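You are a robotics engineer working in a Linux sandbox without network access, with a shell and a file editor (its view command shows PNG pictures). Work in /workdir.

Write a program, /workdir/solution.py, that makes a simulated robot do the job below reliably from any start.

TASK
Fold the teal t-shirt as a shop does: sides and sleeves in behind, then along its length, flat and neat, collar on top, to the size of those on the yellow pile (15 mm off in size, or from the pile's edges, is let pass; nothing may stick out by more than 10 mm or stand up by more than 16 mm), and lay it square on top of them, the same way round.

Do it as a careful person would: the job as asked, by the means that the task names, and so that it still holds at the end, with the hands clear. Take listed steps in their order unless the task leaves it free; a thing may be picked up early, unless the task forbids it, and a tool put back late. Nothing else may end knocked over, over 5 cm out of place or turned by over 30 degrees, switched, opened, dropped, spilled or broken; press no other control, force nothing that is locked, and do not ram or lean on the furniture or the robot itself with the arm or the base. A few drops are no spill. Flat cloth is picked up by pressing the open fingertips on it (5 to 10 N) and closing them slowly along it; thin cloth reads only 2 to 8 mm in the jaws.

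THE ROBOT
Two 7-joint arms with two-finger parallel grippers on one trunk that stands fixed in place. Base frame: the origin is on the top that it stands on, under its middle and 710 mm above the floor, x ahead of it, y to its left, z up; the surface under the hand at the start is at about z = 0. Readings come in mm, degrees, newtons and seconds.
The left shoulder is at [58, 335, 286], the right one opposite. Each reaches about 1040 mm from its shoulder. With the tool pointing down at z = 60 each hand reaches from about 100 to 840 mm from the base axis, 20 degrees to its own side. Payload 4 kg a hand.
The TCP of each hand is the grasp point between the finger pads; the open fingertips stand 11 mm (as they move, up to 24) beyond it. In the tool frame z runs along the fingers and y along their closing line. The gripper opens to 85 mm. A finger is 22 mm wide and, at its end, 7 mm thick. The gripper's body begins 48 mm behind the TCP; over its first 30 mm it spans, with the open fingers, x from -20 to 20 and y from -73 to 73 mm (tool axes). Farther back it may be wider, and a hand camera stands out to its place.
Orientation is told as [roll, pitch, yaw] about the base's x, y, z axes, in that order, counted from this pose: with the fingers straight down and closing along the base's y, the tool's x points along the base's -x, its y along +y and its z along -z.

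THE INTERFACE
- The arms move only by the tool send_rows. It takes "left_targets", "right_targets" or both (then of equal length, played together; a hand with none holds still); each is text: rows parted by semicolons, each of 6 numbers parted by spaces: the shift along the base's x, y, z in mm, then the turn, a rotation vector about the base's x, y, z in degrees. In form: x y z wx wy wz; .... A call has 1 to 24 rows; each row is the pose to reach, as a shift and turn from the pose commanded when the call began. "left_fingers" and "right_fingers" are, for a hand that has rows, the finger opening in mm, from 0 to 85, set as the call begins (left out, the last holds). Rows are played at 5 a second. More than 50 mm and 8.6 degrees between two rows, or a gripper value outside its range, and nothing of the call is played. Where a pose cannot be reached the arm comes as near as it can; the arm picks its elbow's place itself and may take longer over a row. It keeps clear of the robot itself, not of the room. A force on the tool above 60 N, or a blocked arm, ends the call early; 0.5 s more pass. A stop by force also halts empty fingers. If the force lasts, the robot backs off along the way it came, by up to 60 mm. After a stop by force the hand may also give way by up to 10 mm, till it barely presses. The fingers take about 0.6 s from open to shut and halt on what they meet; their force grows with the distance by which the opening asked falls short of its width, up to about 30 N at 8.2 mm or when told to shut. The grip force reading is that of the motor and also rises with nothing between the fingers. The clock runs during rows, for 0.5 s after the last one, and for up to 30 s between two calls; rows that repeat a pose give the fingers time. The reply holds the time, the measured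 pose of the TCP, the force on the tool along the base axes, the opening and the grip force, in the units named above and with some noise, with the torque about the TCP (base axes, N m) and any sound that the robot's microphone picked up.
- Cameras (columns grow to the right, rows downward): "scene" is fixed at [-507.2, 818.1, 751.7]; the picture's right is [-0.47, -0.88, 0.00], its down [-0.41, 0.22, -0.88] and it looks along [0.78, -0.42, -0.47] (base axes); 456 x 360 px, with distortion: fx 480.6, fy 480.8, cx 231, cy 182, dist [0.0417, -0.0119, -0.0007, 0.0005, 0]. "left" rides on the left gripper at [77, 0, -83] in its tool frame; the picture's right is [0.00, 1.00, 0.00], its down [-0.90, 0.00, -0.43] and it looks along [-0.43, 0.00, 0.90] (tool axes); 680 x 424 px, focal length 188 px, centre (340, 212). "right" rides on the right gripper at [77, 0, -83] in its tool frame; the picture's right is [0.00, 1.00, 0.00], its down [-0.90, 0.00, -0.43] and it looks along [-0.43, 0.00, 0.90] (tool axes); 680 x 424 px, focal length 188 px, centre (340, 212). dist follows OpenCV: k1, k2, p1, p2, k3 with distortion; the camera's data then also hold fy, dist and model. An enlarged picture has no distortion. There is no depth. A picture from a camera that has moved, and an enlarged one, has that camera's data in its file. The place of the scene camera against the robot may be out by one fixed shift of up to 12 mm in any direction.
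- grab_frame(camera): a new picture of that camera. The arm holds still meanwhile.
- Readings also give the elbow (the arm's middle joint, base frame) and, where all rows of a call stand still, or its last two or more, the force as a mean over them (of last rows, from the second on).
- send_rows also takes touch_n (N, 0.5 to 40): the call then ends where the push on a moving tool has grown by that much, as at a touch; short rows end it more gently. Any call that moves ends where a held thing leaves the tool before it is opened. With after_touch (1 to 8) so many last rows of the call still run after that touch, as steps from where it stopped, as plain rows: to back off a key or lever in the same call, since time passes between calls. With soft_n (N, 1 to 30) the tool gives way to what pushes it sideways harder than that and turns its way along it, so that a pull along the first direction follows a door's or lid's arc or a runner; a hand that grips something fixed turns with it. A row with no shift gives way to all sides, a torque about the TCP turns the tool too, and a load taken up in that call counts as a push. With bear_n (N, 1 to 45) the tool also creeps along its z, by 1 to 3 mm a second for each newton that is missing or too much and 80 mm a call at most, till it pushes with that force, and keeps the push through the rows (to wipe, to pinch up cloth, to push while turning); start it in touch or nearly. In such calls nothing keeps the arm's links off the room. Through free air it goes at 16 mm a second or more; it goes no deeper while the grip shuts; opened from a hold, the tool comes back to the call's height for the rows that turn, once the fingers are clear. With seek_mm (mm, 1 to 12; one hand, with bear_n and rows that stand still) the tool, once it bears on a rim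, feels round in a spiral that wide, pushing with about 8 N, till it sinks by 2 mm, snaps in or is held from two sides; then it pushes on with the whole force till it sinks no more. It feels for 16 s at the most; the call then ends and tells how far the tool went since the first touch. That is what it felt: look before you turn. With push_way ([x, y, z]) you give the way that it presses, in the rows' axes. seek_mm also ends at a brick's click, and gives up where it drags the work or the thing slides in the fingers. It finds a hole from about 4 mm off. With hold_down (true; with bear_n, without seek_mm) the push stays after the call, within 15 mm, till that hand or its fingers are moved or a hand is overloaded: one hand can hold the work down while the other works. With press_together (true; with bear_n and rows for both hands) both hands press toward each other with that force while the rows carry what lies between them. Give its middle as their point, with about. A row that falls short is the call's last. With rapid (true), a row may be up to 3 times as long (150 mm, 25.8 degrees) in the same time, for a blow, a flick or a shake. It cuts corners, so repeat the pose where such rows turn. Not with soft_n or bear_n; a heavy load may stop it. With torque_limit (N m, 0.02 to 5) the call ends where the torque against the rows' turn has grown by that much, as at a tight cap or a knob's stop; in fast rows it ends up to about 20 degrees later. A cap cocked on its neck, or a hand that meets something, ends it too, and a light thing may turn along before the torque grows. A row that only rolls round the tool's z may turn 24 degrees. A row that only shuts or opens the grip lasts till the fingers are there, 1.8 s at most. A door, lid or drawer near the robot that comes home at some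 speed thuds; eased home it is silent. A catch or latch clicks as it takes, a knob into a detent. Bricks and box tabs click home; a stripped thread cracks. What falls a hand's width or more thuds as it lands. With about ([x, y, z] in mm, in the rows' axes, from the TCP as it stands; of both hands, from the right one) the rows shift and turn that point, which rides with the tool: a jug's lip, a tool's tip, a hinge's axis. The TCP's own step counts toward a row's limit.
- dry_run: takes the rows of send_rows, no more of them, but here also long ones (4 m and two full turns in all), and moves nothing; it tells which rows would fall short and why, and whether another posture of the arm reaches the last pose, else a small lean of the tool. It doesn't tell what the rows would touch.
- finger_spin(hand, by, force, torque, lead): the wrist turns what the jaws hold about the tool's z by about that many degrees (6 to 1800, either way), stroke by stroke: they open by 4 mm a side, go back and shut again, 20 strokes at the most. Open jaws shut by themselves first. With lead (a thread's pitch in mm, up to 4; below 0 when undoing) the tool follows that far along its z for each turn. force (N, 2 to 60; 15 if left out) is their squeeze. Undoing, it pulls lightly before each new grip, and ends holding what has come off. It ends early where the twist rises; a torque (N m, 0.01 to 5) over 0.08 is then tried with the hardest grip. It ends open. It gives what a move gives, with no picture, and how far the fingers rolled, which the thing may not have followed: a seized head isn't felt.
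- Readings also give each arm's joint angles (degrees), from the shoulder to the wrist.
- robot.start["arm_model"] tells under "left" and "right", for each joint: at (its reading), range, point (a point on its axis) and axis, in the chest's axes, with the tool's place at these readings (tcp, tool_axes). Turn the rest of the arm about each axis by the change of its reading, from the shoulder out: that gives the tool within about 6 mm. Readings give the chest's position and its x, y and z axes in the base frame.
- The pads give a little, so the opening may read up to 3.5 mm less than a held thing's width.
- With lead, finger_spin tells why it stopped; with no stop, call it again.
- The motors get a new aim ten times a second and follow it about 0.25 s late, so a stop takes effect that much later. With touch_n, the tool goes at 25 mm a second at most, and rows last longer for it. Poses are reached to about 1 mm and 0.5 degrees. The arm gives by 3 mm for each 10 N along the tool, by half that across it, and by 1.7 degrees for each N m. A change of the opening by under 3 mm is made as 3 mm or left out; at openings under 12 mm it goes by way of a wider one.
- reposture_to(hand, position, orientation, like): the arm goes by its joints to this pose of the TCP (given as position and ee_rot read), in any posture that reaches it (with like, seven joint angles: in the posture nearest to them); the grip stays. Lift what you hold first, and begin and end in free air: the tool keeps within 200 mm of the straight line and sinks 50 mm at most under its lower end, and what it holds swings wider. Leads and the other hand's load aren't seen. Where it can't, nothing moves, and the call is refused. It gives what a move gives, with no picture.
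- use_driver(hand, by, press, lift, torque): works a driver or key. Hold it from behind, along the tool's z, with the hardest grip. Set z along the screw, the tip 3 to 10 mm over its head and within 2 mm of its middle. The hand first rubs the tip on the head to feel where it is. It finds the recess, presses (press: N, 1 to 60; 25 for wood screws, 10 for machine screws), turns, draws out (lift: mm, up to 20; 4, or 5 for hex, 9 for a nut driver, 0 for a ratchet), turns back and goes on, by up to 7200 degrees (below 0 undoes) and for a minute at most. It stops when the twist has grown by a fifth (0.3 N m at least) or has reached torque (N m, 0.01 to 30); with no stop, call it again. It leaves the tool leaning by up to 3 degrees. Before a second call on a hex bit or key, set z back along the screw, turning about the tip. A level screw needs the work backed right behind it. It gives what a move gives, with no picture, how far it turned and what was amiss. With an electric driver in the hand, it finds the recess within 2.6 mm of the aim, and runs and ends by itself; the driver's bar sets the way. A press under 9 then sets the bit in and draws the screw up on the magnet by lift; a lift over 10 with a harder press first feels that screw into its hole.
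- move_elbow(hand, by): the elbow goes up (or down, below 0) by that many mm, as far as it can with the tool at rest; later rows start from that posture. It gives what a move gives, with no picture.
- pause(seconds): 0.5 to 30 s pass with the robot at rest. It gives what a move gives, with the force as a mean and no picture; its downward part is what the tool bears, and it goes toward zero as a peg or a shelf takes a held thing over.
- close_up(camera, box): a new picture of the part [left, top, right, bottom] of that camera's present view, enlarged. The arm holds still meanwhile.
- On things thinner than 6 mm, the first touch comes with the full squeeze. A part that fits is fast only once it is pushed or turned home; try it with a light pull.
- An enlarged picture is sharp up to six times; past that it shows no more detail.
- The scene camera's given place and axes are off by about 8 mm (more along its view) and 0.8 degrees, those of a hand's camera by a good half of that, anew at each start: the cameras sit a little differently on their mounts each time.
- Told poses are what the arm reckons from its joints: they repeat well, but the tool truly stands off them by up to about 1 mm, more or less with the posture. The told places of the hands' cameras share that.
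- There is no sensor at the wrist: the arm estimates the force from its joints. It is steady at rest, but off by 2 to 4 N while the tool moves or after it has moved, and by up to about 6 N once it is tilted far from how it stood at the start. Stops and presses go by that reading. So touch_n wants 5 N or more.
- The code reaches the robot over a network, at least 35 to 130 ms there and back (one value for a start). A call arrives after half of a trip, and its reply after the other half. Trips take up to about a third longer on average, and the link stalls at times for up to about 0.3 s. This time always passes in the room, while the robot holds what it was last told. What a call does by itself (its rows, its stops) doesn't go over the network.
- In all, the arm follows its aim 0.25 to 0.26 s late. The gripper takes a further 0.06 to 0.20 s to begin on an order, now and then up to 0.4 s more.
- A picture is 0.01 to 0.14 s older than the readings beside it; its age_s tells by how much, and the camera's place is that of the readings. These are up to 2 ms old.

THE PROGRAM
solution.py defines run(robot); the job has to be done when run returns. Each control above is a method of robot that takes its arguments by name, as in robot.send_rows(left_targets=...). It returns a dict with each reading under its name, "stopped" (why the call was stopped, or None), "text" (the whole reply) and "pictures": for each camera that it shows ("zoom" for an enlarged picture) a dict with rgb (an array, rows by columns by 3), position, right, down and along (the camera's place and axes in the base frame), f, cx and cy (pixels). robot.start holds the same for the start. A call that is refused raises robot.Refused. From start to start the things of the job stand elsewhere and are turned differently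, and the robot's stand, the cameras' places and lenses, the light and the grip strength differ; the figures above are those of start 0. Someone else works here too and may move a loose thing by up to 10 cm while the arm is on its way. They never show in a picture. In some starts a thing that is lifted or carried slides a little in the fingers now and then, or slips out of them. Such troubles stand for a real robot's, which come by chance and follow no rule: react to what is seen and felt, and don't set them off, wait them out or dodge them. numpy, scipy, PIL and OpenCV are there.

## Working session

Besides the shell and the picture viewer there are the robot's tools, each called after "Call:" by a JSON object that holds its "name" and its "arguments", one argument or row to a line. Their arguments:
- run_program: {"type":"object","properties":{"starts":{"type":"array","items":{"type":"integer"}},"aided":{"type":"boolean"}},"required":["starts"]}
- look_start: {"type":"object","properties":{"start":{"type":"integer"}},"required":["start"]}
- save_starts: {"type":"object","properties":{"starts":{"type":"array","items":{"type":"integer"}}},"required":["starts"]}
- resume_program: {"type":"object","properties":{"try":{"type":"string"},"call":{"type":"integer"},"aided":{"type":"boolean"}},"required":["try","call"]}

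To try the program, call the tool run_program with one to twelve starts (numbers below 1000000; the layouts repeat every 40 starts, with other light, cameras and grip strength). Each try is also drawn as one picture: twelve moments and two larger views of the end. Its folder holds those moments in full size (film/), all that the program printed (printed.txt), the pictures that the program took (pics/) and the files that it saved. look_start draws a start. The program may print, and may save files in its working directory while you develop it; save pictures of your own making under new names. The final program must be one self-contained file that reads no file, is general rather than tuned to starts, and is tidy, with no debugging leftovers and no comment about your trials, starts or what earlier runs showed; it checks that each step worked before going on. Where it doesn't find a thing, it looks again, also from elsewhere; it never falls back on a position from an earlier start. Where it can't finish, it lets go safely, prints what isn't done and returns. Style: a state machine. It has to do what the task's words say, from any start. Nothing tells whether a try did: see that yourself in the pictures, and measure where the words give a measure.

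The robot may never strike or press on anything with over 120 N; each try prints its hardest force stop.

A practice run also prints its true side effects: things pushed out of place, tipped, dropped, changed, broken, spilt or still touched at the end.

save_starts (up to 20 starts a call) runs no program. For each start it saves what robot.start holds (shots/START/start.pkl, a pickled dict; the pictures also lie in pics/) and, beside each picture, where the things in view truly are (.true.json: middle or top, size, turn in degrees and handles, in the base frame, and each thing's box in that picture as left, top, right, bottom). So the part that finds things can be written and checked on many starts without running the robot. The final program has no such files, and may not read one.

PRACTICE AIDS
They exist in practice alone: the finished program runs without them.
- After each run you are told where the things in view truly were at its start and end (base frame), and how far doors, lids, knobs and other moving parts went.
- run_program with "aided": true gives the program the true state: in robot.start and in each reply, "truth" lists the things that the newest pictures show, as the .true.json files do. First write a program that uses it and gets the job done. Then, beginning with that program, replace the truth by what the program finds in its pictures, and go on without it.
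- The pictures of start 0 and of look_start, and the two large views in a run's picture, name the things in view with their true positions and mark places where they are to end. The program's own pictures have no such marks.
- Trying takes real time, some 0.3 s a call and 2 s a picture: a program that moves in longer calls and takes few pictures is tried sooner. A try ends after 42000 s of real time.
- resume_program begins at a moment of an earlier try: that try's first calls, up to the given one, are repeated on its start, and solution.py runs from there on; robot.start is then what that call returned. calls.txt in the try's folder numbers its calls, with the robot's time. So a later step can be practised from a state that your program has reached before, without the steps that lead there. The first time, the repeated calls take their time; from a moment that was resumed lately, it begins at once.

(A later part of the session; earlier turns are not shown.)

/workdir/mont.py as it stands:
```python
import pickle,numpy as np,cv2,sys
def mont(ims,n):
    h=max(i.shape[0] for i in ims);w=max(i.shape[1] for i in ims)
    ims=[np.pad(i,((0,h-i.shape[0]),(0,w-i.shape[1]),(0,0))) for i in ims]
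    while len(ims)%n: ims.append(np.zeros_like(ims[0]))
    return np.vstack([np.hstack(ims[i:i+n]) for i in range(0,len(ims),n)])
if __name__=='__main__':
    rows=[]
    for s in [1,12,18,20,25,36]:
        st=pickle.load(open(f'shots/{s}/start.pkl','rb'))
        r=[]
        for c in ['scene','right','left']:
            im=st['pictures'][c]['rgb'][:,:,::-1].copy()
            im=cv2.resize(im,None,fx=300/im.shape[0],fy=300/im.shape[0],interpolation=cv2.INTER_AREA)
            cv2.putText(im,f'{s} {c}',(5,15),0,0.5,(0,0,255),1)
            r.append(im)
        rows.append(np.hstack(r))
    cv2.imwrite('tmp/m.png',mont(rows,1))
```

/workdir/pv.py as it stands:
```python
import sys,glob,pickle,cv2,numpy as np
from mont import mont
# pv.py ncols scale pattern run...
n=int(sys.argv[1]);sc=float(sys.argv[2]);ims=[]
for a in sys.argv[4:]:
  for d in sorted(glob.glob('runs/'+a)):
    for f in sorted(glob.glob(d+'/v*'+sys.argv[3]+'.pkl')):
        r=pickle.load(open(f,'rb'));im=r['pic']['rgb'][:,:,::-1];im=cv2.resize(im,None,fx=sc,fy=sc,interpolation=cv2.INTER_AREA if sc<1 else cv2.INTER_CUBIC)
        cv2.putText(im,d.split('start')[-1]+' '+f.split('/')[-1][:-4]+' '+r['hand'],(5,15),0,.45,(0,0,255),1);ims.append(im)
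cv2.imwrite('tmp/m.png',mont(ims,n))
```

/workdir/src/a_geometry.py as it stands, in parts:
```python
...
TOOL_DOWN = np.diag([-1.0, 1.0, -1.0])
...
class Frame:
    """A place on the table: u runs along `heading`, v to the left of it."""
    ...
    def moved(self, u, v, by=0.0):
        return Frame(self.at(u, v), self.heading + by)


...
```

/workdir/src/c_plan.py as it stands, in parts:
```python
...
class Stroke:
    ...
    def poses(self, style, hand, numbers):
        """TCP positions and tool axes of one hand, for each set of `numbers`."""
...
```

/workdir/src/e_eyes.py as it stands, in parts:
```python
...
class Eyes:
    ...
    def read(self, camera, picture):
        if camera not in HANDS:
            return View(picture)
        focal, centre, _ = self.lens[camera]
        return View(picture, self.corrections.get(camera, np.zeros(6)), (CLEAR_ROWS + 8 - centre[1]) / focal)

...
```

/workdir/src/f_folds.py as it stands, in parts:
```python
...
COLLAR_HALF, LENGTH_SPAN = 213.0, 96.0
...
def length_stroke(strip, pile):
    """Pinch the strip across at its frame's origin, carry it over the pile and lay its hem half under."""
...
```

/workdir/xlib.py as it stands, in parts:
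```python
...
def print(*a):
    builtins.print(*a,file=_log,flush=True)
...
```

Call:
{"name": "run_program", "arguments": {
  "starts": [18,258],
  "aided": true
}}

```text
start 18: the program ran to its end; ended at 203 s after 51 calls; force stops 0; side effects: none; picture: runs/011_start18/film.png
truly, at the start (base frame, mm): teal t-shirt middle [513.0, 66.0, 2.0], its own corners (two of the hem, then the upper outer ends) [[346.0, -126.0, 2.0], [646.0, -151.0, 3.0], [751.0, 147.0, 3.0], [293.0, 186.0, 3.0]], the middle of its top edge [529.0, 245.0, 2.0], 100% lying open; folded yellow t-shirt middle [187.0, -63.0, 30.0], turned 20.0 degrees; folded yellow t-shirt middle [181.0, -71.0, 10.0], turned 17.0 degrees
truly, at the end (base frame, mm): teal t-shirt middle [185.0, -72.0, 54.0], its own corners (two of the hem, then the upper outer ends) [[78.0, -42.0, 45.0], [252.0, 19.0, 50.0], [172.0, -18.0, 46.0], [175.0, -13.0, 54.0]], the middle of its top edge [151.0, 31.0, 41.0], 32% lying open; folded yellow t-shirt middle [187.0, -63.0, 30.0], turned 20.0 degrees; folded yellow t-shirt middle [181.0, -71.0, 10.0], turned 17.0 degrees

start 258: the program crashed; ended at 189 s after 39 calls; force stops 0; side effects: curl tee is still touched; picture: runs/011_start258/film.png
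truly, at the start (base frame, mm): teal t-shirt middle [513.0, 66.0, 2.0], its own corners (two of the hem, then the upper outer ends) [[346.0, -126.0, 2.0], [646.0, -151.0, 3.0], [751.0, 147.0, 3.0], [293.0, 186.0, 3.0]], the middle of its top edge [529.0, 245.0, 2.0], 100% lying open; window handle middle [394.0, 499.0, 367.0], turned to 0.0 degrees (shut 0.0, open 90.0); folded yellow t-shirt middle [187.0, -63.0, 30.0], turned 20.0 degrees; folded yellow t-shirt middle [181.0, -71.0, 10.0], turned 17.0 degrees
truly, at the end (base frame, mm): teal t-shirt middle [429.0, 63.0, 189.0], its own corners (two of the hem, then the upper outer ends) [[378.0, 49.0, 103.0], [492.0, 39.0, 97.0], [422.0, 59.0, 131.0], [449.0, 75.0, 142.0]], the middle of its top edge [429.0, 88.0, 85.0], 12% lying open; folded yellow t-shirt middle [187.0, -63.0, 30.0], turned 20.0 degrees; folded yellow t-shirt middle [181.0, -71.0, 10.0], turned 17.0 degrees; window handle middle [394.0, 499.0, 367.0], turned to 0.0 degrees (shut 0.0, open 90.0)
truly, parts that move: window handle turns from 0 (shut) to 90 (open) degrees: 0 at the start, 0 to 0 on the way, 0 at the end
Traceback (most recent call last):
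  File "solution.py", line 912, in run
    job.run()
    ~~~~~~~^^
  File "solution.py", line 727, in run
    state = state()
  File "solution.py", line 885, in g
    spy.tag = name; log('STATE', name); out = f(*a, **k)
                                              ~^^^^^^^^^
  File "solution.py", line 839, in fold_onto_pile
    self.rig.play(plan.between(1, 4), step=30)
    ~~~~~~~~~~~~~^^^^^^^^^^^^^^^^^^^^^^^^^^^^^
  File "solution.py", line 356, in play
    self.send({hand: [path[i] for i in chunk] for hand, path in rows.items()}, fingers, **options)
    ~~~~~~~~~^^^^^^^^^^^^^^^^^^^^^^^^^^^^^^^^^^^^^^^^^^^^^^^^^^^^^^^^^^^^^^^^^^^^^^^^^^^^^^^^^^^^^
  File "solution.py", line 339, in send
    raise Setback(fault)
<run_path>.Setback: the right hand fell short
```

```bash
cd /workdir; cat runs/011_start258/log.txt | cut -c1-220 | tail -50; python vw.py 4 0.8 check_packetz:0,1 '011_start18'; cp tmp/m.png tmp/m1.png; python vw.py 4 1 check_stripz '011_start*'
```

```text
     left [480.5, 207.1, 28.6] [0.0, 0.0, -93.7] F [-0.4, 0.0, -0.2] op 30.4 J [17.0, 40.4, 1.3, 107.9, -1.6, 31.6, -100.9]
     right [460.6, -114.7, 28.5] [0.0, 0.0, -93.7] F [2.7, 1.2, 0.4] op 29.6 J [27.0, 41.9, -1.5, 104.5, 1.9, 33.8, 56.5]
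rows t=125.6 real 540 
     left [481.3, 207.0, 25.6] [0.2, 0.0, -93.7] F [-2.1, -0.3, 10.9] op 30.8 J [17.0, 40.8, 1.3, 108.1, -1.7, 30.9, -100.8]
     right [460.9, -115.0, 25.6] [0.0, 0.1, -93.7] F [-1.1, -0.8, 11.1] op 30.4 J [26.9, 42.2, -1.6, 104.5, 1.9, 33.2, 56.5]
shut t=131.3 real 651 
     left [482.3, 206.7, 26.3] [0.1, -0.2, -93.9] F [-0.3, -1.7, 6.7] op 4.4 J [16.8, 40.8, 1.2, 107.8, -1.8, 31.3, -100.5]
     right [461.9, -114.7, 26.4] [0.2, 0.2, -93.7] F [0.1, 2.1, 6.7] op 4.4 J [26.8, 42.1, -1.7, 104.6, 1.9, 33.1, 56.6]
rows t=134.1 real 698 
     left [619.4, 199.0, 188.0] [-0.3, -0.1, -93.8] F [-0.8, 0.0, 1.5] op 4.0 J [14.9, 41.5, 3.8, 67.7, -2.8, 71.1, -97.3]
     right [598.7, -124.6, 164.8] [-0.1, 0.1, -93.8] F [-0.2, 0.3, -0.1] op 4.4 J [19.1, 43.0, -3.0, 69.4, 2.1, 67.8, 64.1]
rows t=137.0 real 746 
     left [443.9, 209.9, 28.2] [0.4, -0.2, -93.8] F [2.9, 0.6, 5.5] op 4.0 J [18.7, 37.8, 2.2, 115.3, -3.3, 26.6, -100.1]
     right [423.8, -112.8, 28.0] [0.6, 0.2, -93.8] F [2.9, 2.0, 7.5] op 4.4 J [29.8, 39.3, -1.4, 111.3, 2.2, 28.8, 53.4]
rows t=139.1 real 789 
     left [444.1, 209.5, 29.3] [0.4, -0.2, -93.8] F [0.3, -0.3, 0.4] op 24.0 J [18.8, 37.7, 2.3, 115.3, -3.3, 26.7, -100.2]
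     right [423.4, -112.6, 28.8] [0.6, 0.2, -93.7] F [0.1, 1.6, 1.4] op 24.4 J [29.8, 39.2, -1.4, 111.4, 2.2, 28.8, 53.4]
rows t=140.5 real 804 
     left [443.0, 210.5, 145.6] [0.0, -0.2, -93.8] F [0.1, 0.4, 1.3] op 24.0 J [20.1, 24.0, 4.2, 109.1, -2.6, 46.9, -100.7]
     right [422.1, -112.9, 144.2] [0.0, 0.0, -93.8] F [1.3, 0.1, 0.5] op 24.4 J [28.4, 26.5, -3.3, 105.1, 2.0, 48.4, 53.5]
  shirt ([500.0, -139.7], 86.3) pile ([219.7, -154.1], 109.3) widths None
STATE check_strip
post t=143.3 real 810 
     left [443.1, 210.4, 145.1] [-0.1, -0.2, -93.8] F [0.1, 0.3, 1.3] op 24.0 J [20.1, 24.1, 4.2, 109.1, -2.6, 46.9, -100.7]
     right [482.4, -150.0, 213.0] [0.2, -0.4, -109.6] F [-0.4, 1.8, -0.8] op 24.4 J [20.2, 25.5, -4.4, 91.7, 2.6, 63.0, 45.0]
post t=147.7 real 817 
     left [439.7, 77.0, 210.8] [-7.4, 5.5, 173.1] F [0.1, 1.2, 1.2] op 24.0 J [50.7, 24.8, 15.8, 94.8, 2.9, 60.2, -31.2]
     right [482.1, -149.7, 212.8] [0.3, -0.4, -109.6] F [-0.3, 1.8, -0.7] op 24.4 J [20.3, 25.5, -4.3, 91.8, 2.6, 62.9, 45.0]
   T {'centre': [515.0, 65.0, 7.0], 'corners': [[611.0, 228.0, 10.0], [445.0, 234.0, 13.0], [421.0, -132.0, 16.0], [587.0, -141.0, 3.0]], 'top_z': 23.0, 'own_corners': [[466.0, -137.0, 2.0], [542.0, -137.0, 1.0], [479.0,
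  shirt ([501.5, -143.7], 86.5) pile ([219.7, -154.1], 109.3) widths [170.39596555 175.52609793]
STATE fold_onto_pile
plan fold_onto_pile trouble 0.0 cost 0.8 [(-1, 0), (1, 1)] [-1, -13, 0, -1, 4, -3, -5, 10, 1, 11, -1, 0, -3, 2]
post t=172.2 real 874 
     left [458.1, 43.3, 150.8] [-0.2, -12.3, -3.5] F [0.2, -0.5, 1.1] op 24.0 J [38.7, 28.0, -1.9, 102.6, 12.7, 40.1, 134.1]
     right [482.1, -149.7, 212.8] [0.2, -0.4, -109.6] F [-0.3, 1.7, -0.7] op 24.4 J [20.3, 25.5, -4.3, 91.8, 2.6, 62.9, 45.0]
post t=177.2 real 884 
     left [458.1, 43.3, 150.9] [-0.2, -12.3, -3.5] F [0.3, -0.5, 1.1] op 24.0 J [38.8, 28.0, -1.9, 102.6, 12.7, 40.1, 134.1]
     right [567.0, 36.5, 151.0] [-0.1, -10.0, 176.5] F [-0.1, 0.6, -0.5] op 24.4 J [31.5, 58.4, -4.3, 41.1, -2.5, 88.4, -37.3]
rows t=178.6 real 890 
     left [457.7, 43.4, 35.0] [0.0, -12.6, -3.5] F [0.9, -0.8, 1.9] op 56.0 J [42.4, 40.3, 3.0, 108.7, 15.3, 21.6, 129.3]
     right [567.3, 36.8, 35.2] [-0.1, -10.0, 176.5] F [0.7, 1.1, 0.6] op 56.4 J [31.3, 64.8, -4.1, 48.9, -2.4, 74.3, -36.0]
rows t=179.8 real 912 
     left [457.5, 43.4, 25.5] [0.0, -12.6, -3.4] F [1.4, 0.4, 4.7] op 56.4 J [42.7, 41.5, 3.3, 108.9, 15.6, 20.3, 128.8]
     right [567.5, 37.3, 24.5] [-0.1, -9.8, 176.5] F [0.5, 1.2, 8.4] op 56.8 J [31.4, 65.5, -4.0, 49.5, -2.4, 72.9, -36.0]
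shut t=185.4 real 1090 
     left [458.9, 42.8, 29.4] [0.1, -12.8, -3.3] F [0.9, 1.0, 11.2] op 8.0 J [42.6, 41.2, 3.2, 108.6, 15.9, 20.8, 128.6]
     right [569.9, 38.6, 28.9] [-0.3, -9.4, 176.4] F [1.1, 1.0, 10.9] op 7.6 J [31.4, 65.2, -4.0, 49.1, -2.4, 73.1, -36.2]
rows t=188.5 real 1187 
     left [372.7, 63.1, 286.4] [0.0, -12.6, 1.4] F [1.0, -0.4, 1.2] op 7.6 J [40.6, 9.9, -7.9, 101.1, 12.4, 61.5, 125.0]
     right [479.8, 59.3, 282.9] [-8.4, -9.9, -177.2] F [0.7, 1.1, -0.9] op 6.4 J [32.2, 41.1, -9.1, 52.9, -6.7, 89.3, -36.8]
```

View /workdir/runs/011_start18/film.png

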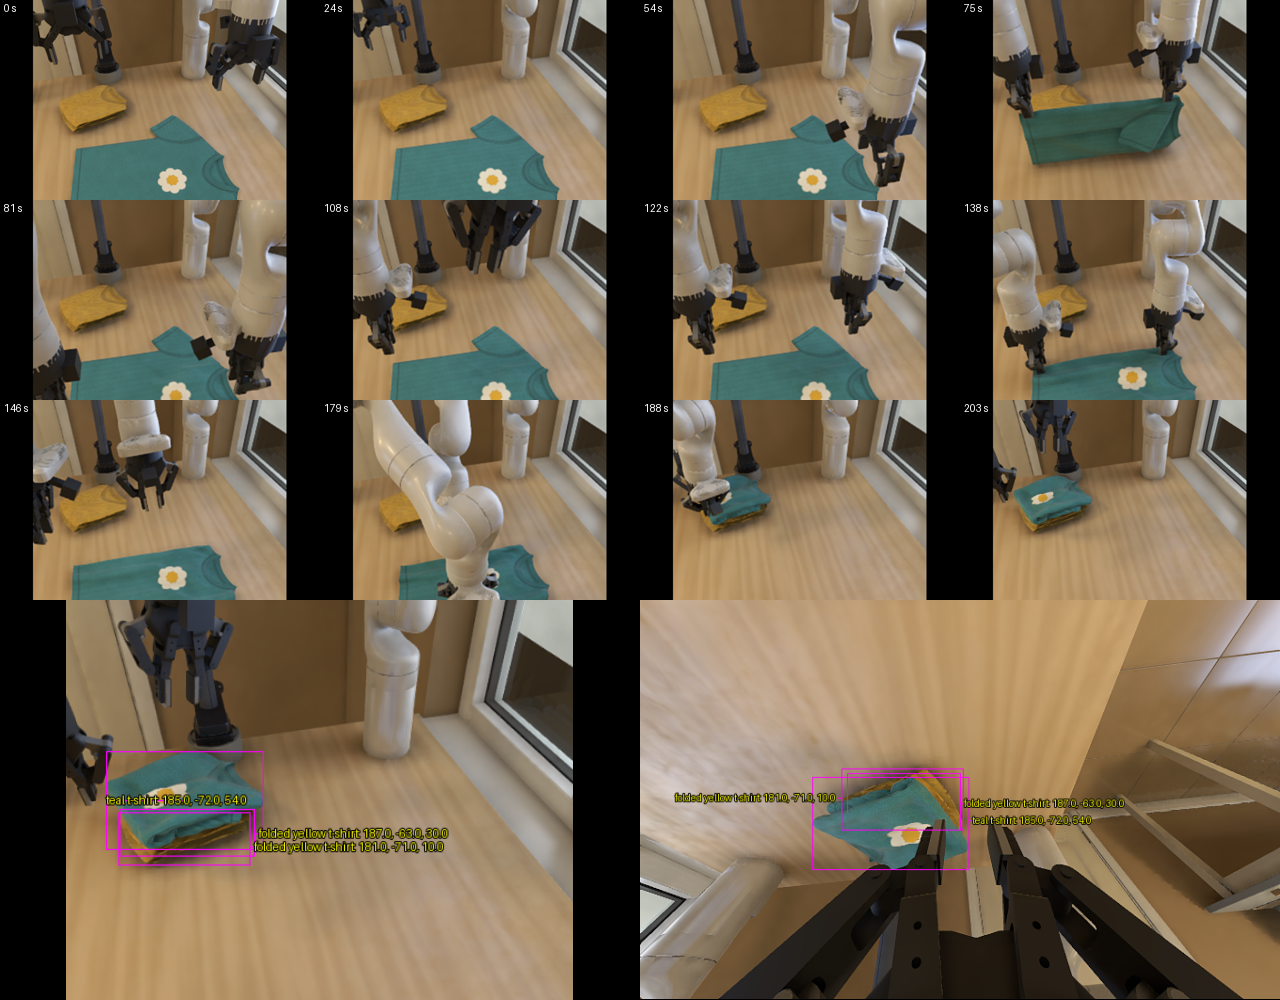

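```bash
cd /workdir; grep -n "STATE\|shut\|plan\|CFG\|widths" runs/011_start18/log.txt | cut -c1-200; tail -32 runs/011_start18/log.txt | cut -c1-420; tail -3 runs/011_start258/calls.txt | cut -c1-1500
```

```text
1:CFG (70, 40, 7, 0)
2:STATE find_shirt
3:  shirt ([492.7, -143.7], 85.0) pile None widths None
4:STATE measure_shirt
13:  shirt ([492.4, -138.1], 84.5) pile None widths None
14:STATE find_pile
15:STATE measure_pile
23:  shirt ([492.4, -138.1], 84.5) pile ([219.3, -153.7], 469.3) widths None
24:  shirt ([492.4, -138.1], 84.5) pile ([219.3, -153.7], 469.3) widths None
25:STATE fold_first_side
26:plan fold_first_side trouble 0.0 cost 0.0 [(1, 0), (-1, 0)] [0, 0, 0, 0, 0, 0, 0, 0, 0, 0, 0, 0, 0, 0]
27:plan fold_first_side trouble 0.0 cost 0.0 [(-1, 0), (1, 0)] [0, 0, 0, 0, 0, 0, 0, 0, 0, 0, 0, 0, 0, 0]
40:shut t=72.0 real 203 
55:  shirt ([537.2, -142.4], 84.5) pile ([219.3, -153.7], 469.3) widths None
56:STATE check_first_side
64:  shirt ([547.6, -144.0], 85.2) pile ([219.3, -153.7], 469.3) widths None
65:STATE fold_second_side
66:plan fold_second_side trouble 0.0 cost 0.0 [(-1, 0), (1, 0)] [0, 0, 0, 0, 0, 0, 0, 0, 0, 0, 0, 0, 0, 0]
79:shut t=129.6 real 640 
94:  shirt ([495.7, -139.7], 85.2) pile ([219.3, -153.7], 469.3) widths None
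95:STATE check_strip
103:  shirt ([497.0, -146.1], 85.6) pile ([219.3, -153.7], 469.3) widths [175.3817445  173.69053459]
104:STATE fold_onto_pile
105:plan fold_onto_pile trouble 0.0 cost 1.8 [(-1, 0), (1, 1)] [3, -20, 0, -1, 4, -3, -2, 15, 0, 11, 1, 0, 7, -3]
118:shut t=178.8 real 950 
136:  shirt ([497.0, -146.1], 85.6) pile ([219.3, -153.7], 469.3) widths [175.3817445  173.69053459]
137:STATE check_packet
148:  shirt ([497.0, -146.1], 85.6) pile ([219.3, -153.7], 469.3) widths [175.3817445  173.69053459]
rows t=185.0 real 1117 
     left [109.8, 25.7, 287.9] [4.0, -20.9, 17.8] F [0.0, 0.5, 1.6] op 4.8 J [78.8, 11.3, -22.4, 102.6, 20.6, 81.8, 54.5]
     right [188.4, 50.7, 286.0] [-1.4, -15.8, -160.3] F [-2.2, 0.1, -0.4] op 4.4 J [52.6, 22.3, -14.1, 85.5, -7.1, 82.8, -45.1]
rows t=188.4 real 1255 
     left [173.2, -156.5, 74.6] [-3.2, -20.5, 20.4] F [-1.9, 4.6, 7.6] op 4.8 J [79.9, 44.9, -15.2, 92.1, 38.4, 55.8, 43.5]
     right [253.1, -130.8, 73.6] [-0.1, -15.5, -160.4] F [0.0, 3.6, 8.7] op 4.4 J [32.7, 30.3, -9.2, 122.6, -1.7, 41.8, -20.3]
rows t=190.9 real 1350 
     left [173.3, -156.9, 76.3] [-3.3, -20.5, 20.5] F [0.3, 0.8, 1.6] op 29.6 J [80.0, 44.8, -15.2, 92.0, 38.4, 55.9, 43.5]
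     right [253.4, -130.4, 75.5] [-0.2, -15.5, -160.4] F [1.0, -0.7, -0.5] op 30.4 J [32.7, 30.1, -9.3, 122.5, -1.8, 42.1, -20.2]
rows t=192.1 real 1377 
     left [174.1, -155.9, 139.0] [-3.6, -20.5, 20.5] F [0.2, 0.0, 1.6] op 29.6 J [78.4, 39.1, -17.6, 89.4, 35.5, 63.1, 48.1]
     right [252.9, -132.1, 136.6] [0.2, -15.7, -160.5] F [-1.4, 0.7, 0.4] op 30.4 J [32.0, 22.0, -9.8, 118.8, -2.4, 54.1, -20.5]
  shirt ([497.0, -146.1], 85.6) pile ([219.3, -153.7], 469.3) widths [175.3817445  173.69053459]
STATE check_packet
post t=194.6 real 1386 
     left [173.9, -156.0, 138.6] [-3.5, -20.6, 20.5] F [0.3, 0.0, 1.5] op 29.6 J [78.5, 39.1, -17.5, 89.4, 35.5, 63.2, 48.1]
     right [271.9, -177.9, 187.9] [2.8, -14.8, -176.4] F [0.5, 0.7, -1.8] op 30.4 J [22.5, 14.3, -9.6, 117.1, -2.5, 63.1, -26.8]
post t=197.9 real 1394 
     left [82.4, 46.0, 294.5] [-4.8, -1.3, -2.8] F [-0.6, -0.1, 0.7] op 29.6 J [73.2, -5.1, -11.5, 113.9, -0.5, 66.2, 98.3]
     right [272.1, -177.7, 188.3] [2.9, -14.9, -176.3] F [0.5, 0.4, -1.3] op 30.4 J [22.6, 14.4, -9.6, 117.0, -2.4, 63.3, -26.8]
post t=199.7 real 1398 
     left [235.3, -18.8, 259.1] [-4.8, 0.8, 19.4] F [-0.8, 0.6, -0.8] op 29.6 J [55.1, 11.3, -8.3, 103.6, 0.3, 60.6, 97.4]
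     right [272.2, -177.8, 188.3] [2.9, -14.8, -176.3] F [0.5, 0.3, -1.4] op 30.4 J [22.6, 14.4, -9.6, 117.0, -2.4, 63.3, -26.8]
   T {'centre': [185.0, -72.0, 54.0], 'corners': [[294.0, -122.0, 53.0], [238.0, 53.0, 46.0], [62.0, -25.0, 45.0], [137.0, -180.0, 58.0]], 'top_z': 78.0, 'own_corners': [[78.0, -42.0, 45.0], [252.0, 19.0, 50.0], [172.0, -18.0, 46.0], [175.0, -13.0, 54.0]], 'neck': [151.0, 31.0, 41.0]}
  shirt ([497.0, -146.1], 85.6) pile ([219.3, -153.7], 469.3) widths [175.3817445  173.69053459]
post t=202.0 real 1409 
     left [259.4, -37.6, 274.5] [-11.0, 1.1, 23.1] F [-1.0, 0.1, 0.2] op 29.6 J [53.2, 9.9, -7.4, 103.0, -1.3, 56.3, 97.0]
     right [272.1, -177.8, 188.3] [2.9, -14.9, -176.3] F [0.5, 0.3, -1.4] op 30.4 J [22.6, 14.4, -9.6, 117.0, -2.4, 63.3, -26.8]
post t=203.1 real 1412 
     left [259.0, -37.5, 274.2] [-11.0, 1.1, 23.0] F [-1.0, 0.1, 0.2] op 29.6 J [53.2, 9.9, -7.4, 103.1, -1.2, 56.2, 97.0]
     right [325.6, -183.4, 191.1] [3.1, -15.2, 173.3] F [-0.9, 0.0, -0.6] op 30.4 J [16.7, 19.1, -8.9, 109.5, -2.7, 66.2, -30.4]
   T {'centre': [185.0, -72.0, 54.0], 'corners': [[294.0, -122.0, 53.0], [238.0, 53.0, 46.0], [62.0, -25.0, 45.0], [137.0, -180.0, 58.0]], 'top_z': 78.0, 'own_corners': [[78.0, -42.0, 45.0], [252.0, 19.0, 50.0], [172.0, -18.0, 46.0], [175.0, -13.0, 54.0]], 'neck': [151.0, 31.0, 41.0]}
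37 179.8 s send_rows
38 185.4 s send_rows
39 188.5 s send_rows
```

View /workdir/tmp/m1.png

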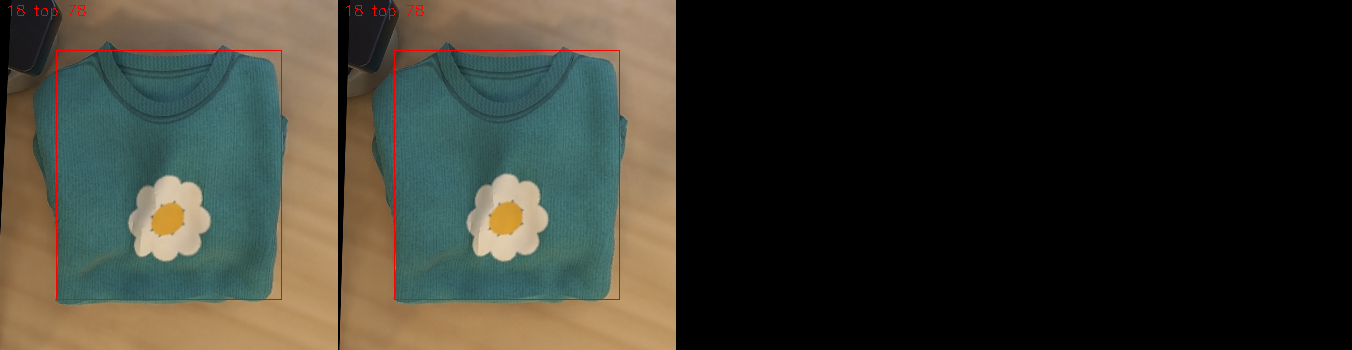

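View /workdir/tmp/m.png

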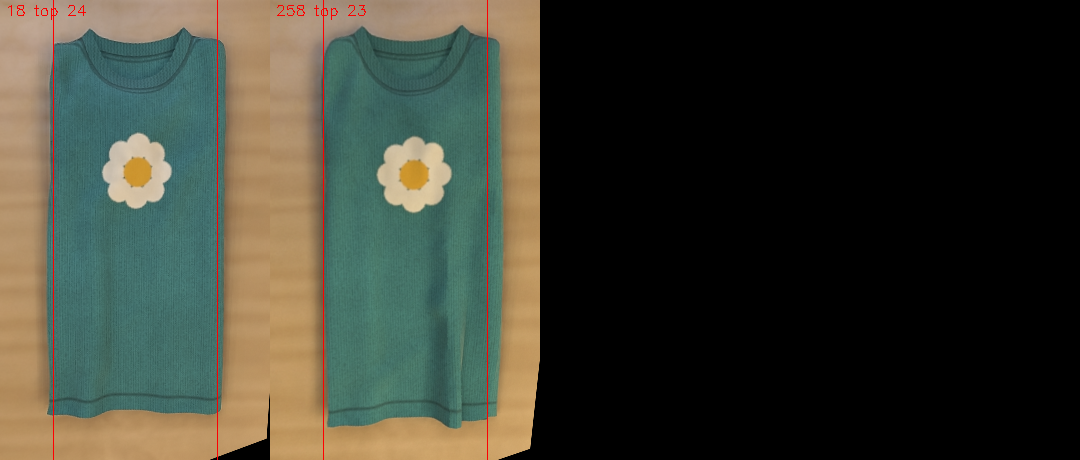

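```bash
cd /workdir; ls runs/011_start258; cat > tmp/t1.py <<'E'
import sys; sys.path.insert(0,'/workdir')
import numpy as np
src=''.join(open('/workdir/src/'+f).read() for f in 'a_geometry.py b_arms.py c_plan.py d_rig.py e_see.py e_eyes.py f_folds.py'.split())
exec(src)
LENGTH_SPAN=100
s=length_stroke(Frame((501.5,-143.7),86.5).moved(397-COLLAR_HALF,0),Frame((219.7,-154.1),109.3))
style={'left':(-1,0),'right':(1,1)}
n=np.array([[-1,-13,0,-1,4,-3,-5,10,1,11,-1,0,-3,2.]])
np.set_printoptions(precision=1,suppress=True)
L=s.poses(style,'left',n);R=s.poses(style,'right',n)
for i in range(L[0].shape[1]): print(i,L[0][0,i],R[0][0,i],Rotation.from_matrix(R[1][0,i]@TOOL_DOWN).as_euler('xyz',degrees=True))
print(s.key_rows)
E
python tmp/t1.py; cat runs/011_start258/printed.txt | tail -5
```

```text
calls.txt
film
film.png
log.txt
pics
printed.txt
solution.py
v00_measure_shirt.pkl
v01_measure_shirt.pkl
v02_measure_pile.pkl
v03_check_first_side.pkl
v04_check_strip.pkl
v05_check_stripz.pkl
0 [457.4  43.3 150.9] [566.8  36.6 150.5] [  0.  -10.  176.5]
1 [457.4  43.3 109.2] [566.8  36.6 108.9] [  0.  -10.  176.5]
2 [457.4  43.3  67.5] [566.8  36.6  67.2] [  0.  -10.  176.5]
3 [457.4  43.3  25.9] [566.8  36.6  25.5] [  0.  -10.  176.5]
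4 [457.9  51.4  53.9] [567.3  44.2  53.5] [ -1.1 -10.  176.7]
5 [458.2  55.7 113.4] [567.5  47.4 113. ] [ -3.6 -10.  177.1]
6 [458.5  60.  172.9] [567.7  50.6 172.4] [ -6.1  -9.9 177.6]
7 [458.7  64.4 232.4] [567.9  53.9 231.8] [ -8.7  -9.9 178. ]
8 [459.   68.7 291.9] [568.1  57.1 291.1] [-11.2  -9.8 178.4]
9 [401.9  65.1 291.9] [511.5  60.7 291.2] [  -9.4  -10.  -178.6]
10 [346.   60.8 291.9] [455.7  63.6 291.4] [  -7.7  -10.2 -175.6]
11 [292.3  55.3 291.9] [401.6  65.3 291.5] [  -6.   -10.4 -172.7]
12 [241.   48.2 291.8] [349.5  65.4 291.5] [  -4.2  -10.5 -169.7]
13 [192.3  39.6 291.8] [299.4  64.  291.6] [  -2.5  -10.7 -166.8]
14 [145.6  29.9 291.8] [251.   61.3 291.6] [  -0.7  -10.9 -163.8]
15 [100.2  19.5 291.8] [203.3  57.8 291.7] [   1.   -11.  -160.9]
16 [100.1  19.8 266.8] [203.3  57.8 266.7] [   0.9  -11.  -160.9]
17 [104.9   6.1 236.8] [208.3  43.6 236.7] [   0.8  -11.  -160.8]
18 [116.3 -26.5 200.2] [219.9  10.5 200. ] [   0.6  -11.  -160.8]
19 [127.7 -59.1 163.5] [231.5 -22.6 163.3] [   0.4  -11.  -160.8]
20 [139.1 -91.7 126.9] [243.1 -55.7 126.7] [   0.2  -11.  -160.7]
21 [ 149.8 -122.1  103.8] [253.8 -86.5 103.7] [   0.1  -11.  -160.7]
22 [ 160.4 -152.4   80.8] [ 264.6 -117.2   80.7] [   0.   -11.  -160.7]
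23 [ 163.7 -161.8   75.8] [ 267.9 -126.6   75.7] [   0.   -11.  -160.7]
24 [ 163.7 -161.8  108.8] [ 267.9 -126.6  108.7] [   0.   -11.  -160.7]
25 [ 163.7 -161.8  141.8] [ 267.9 -126.6  141.7] [   0.   -11.  -160.7]
[0, 3, 4, 8, 15, 16, 17, 20, 22, 23, 25]
    self.send({hand: [path[i] for i in chunk] for hand, path in rows.items()}, fingers, **options)
    ~~~~~~~~~^^^^^^^^^^^^^^^^^^^^^^^^^^^^^^^^^^^^^^^^^^^^^^^^^^^^^^^^^^^^^^^^^^^^^^^^^^^^^^^^^^^^^
  File "solution.py", line 339, in send
    raise Setback(fault)
<run_path>.Setback: the right hand fell short
```

```bash
cd /workdir; cat runs/011_start18/calls.txt; ls runs/011_start18 shots | head -70; cat runs/005_start25/calls.txt | head -5; python pv.py 2 1 'check_packetz' 011_start18
```

```text
1 4.2 s reposture_to
2 4.3 s grab_frame
3 16.7 s reposture_to
4 16.8 s grab_frame
5 20.7 s reposture_to
6 23.6 s reposture_to
7 23.7 s grab_frame
8 54.2 s reposture_to
9 67.8 s reposture_to
10 69.4 s send_rows
11 70.6 s send_rows
12 72.0 s send_rows
13 75.0 s send_rows
14 78.0 s send_rows
15 79.9 s send_rows
16 81.1 s send_rows
17 84.1 s reposture_to
18 88.3 s reposture_to
19 88.3 s grab_frame
20 108.4 s reposture_to
21 121.7 s reposture_to
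22 122.8 s send_rows
23 124.0 s send_rows
24 129.6 s send_rows
25 132.4 s send_rows
26 135.6 s send_rows
27 137.7 s send_rows
28 139.0 s send_rows
29 141.8 s reposture_to
30 146.0 s reposture_to
31 146.1 s grab_frame
32 146.2 s close_up
33 169.2 s reposture_to
34 174.1 s reposture_to
35 175.2 s send_rows
36 176.4 s send_rows
37 178.8 s send_rows
38 182.0 s send_rows
39 185.0 s send_rows
40 188.4 s send_rows
41 190.9 s send_rows
42 192.1 s send_rows
43 194.6 s reposture_to
44 197.9 s reposture_to
45 199.7 s reposture_to
46 199.7 s grab_frame
47 199.8 s close_up
48 202.0 s reposture_to
49 203.1 s reposture_to
50 203.2 s grab_frame
51 203.3 s close_up
runs/011_start18:
calls.txt
film
film.png
log.txt
pics
printed.txt
solution.py
v00_measure_shirt.pkl
v01_measure_shirt.pkl
v02_measure_pile.pkl
v03_check_first_side.pkl
v04_check_strip.pkl
v05_check_stripz.pkl
v06_check_packet.pkl
v07_check_packetz.pkl
v08_check_packet.pkl
v09_check_packetz.pkl

shots:
0
1
10
11
12
13
14
15
16
17
18
19
2
20
21
22
23
24
25
26
27
28
29
3
30
31
32
33
34
35
36
37
38
39
4
5
6
7
8
9
1 2.5 s send_rows
```

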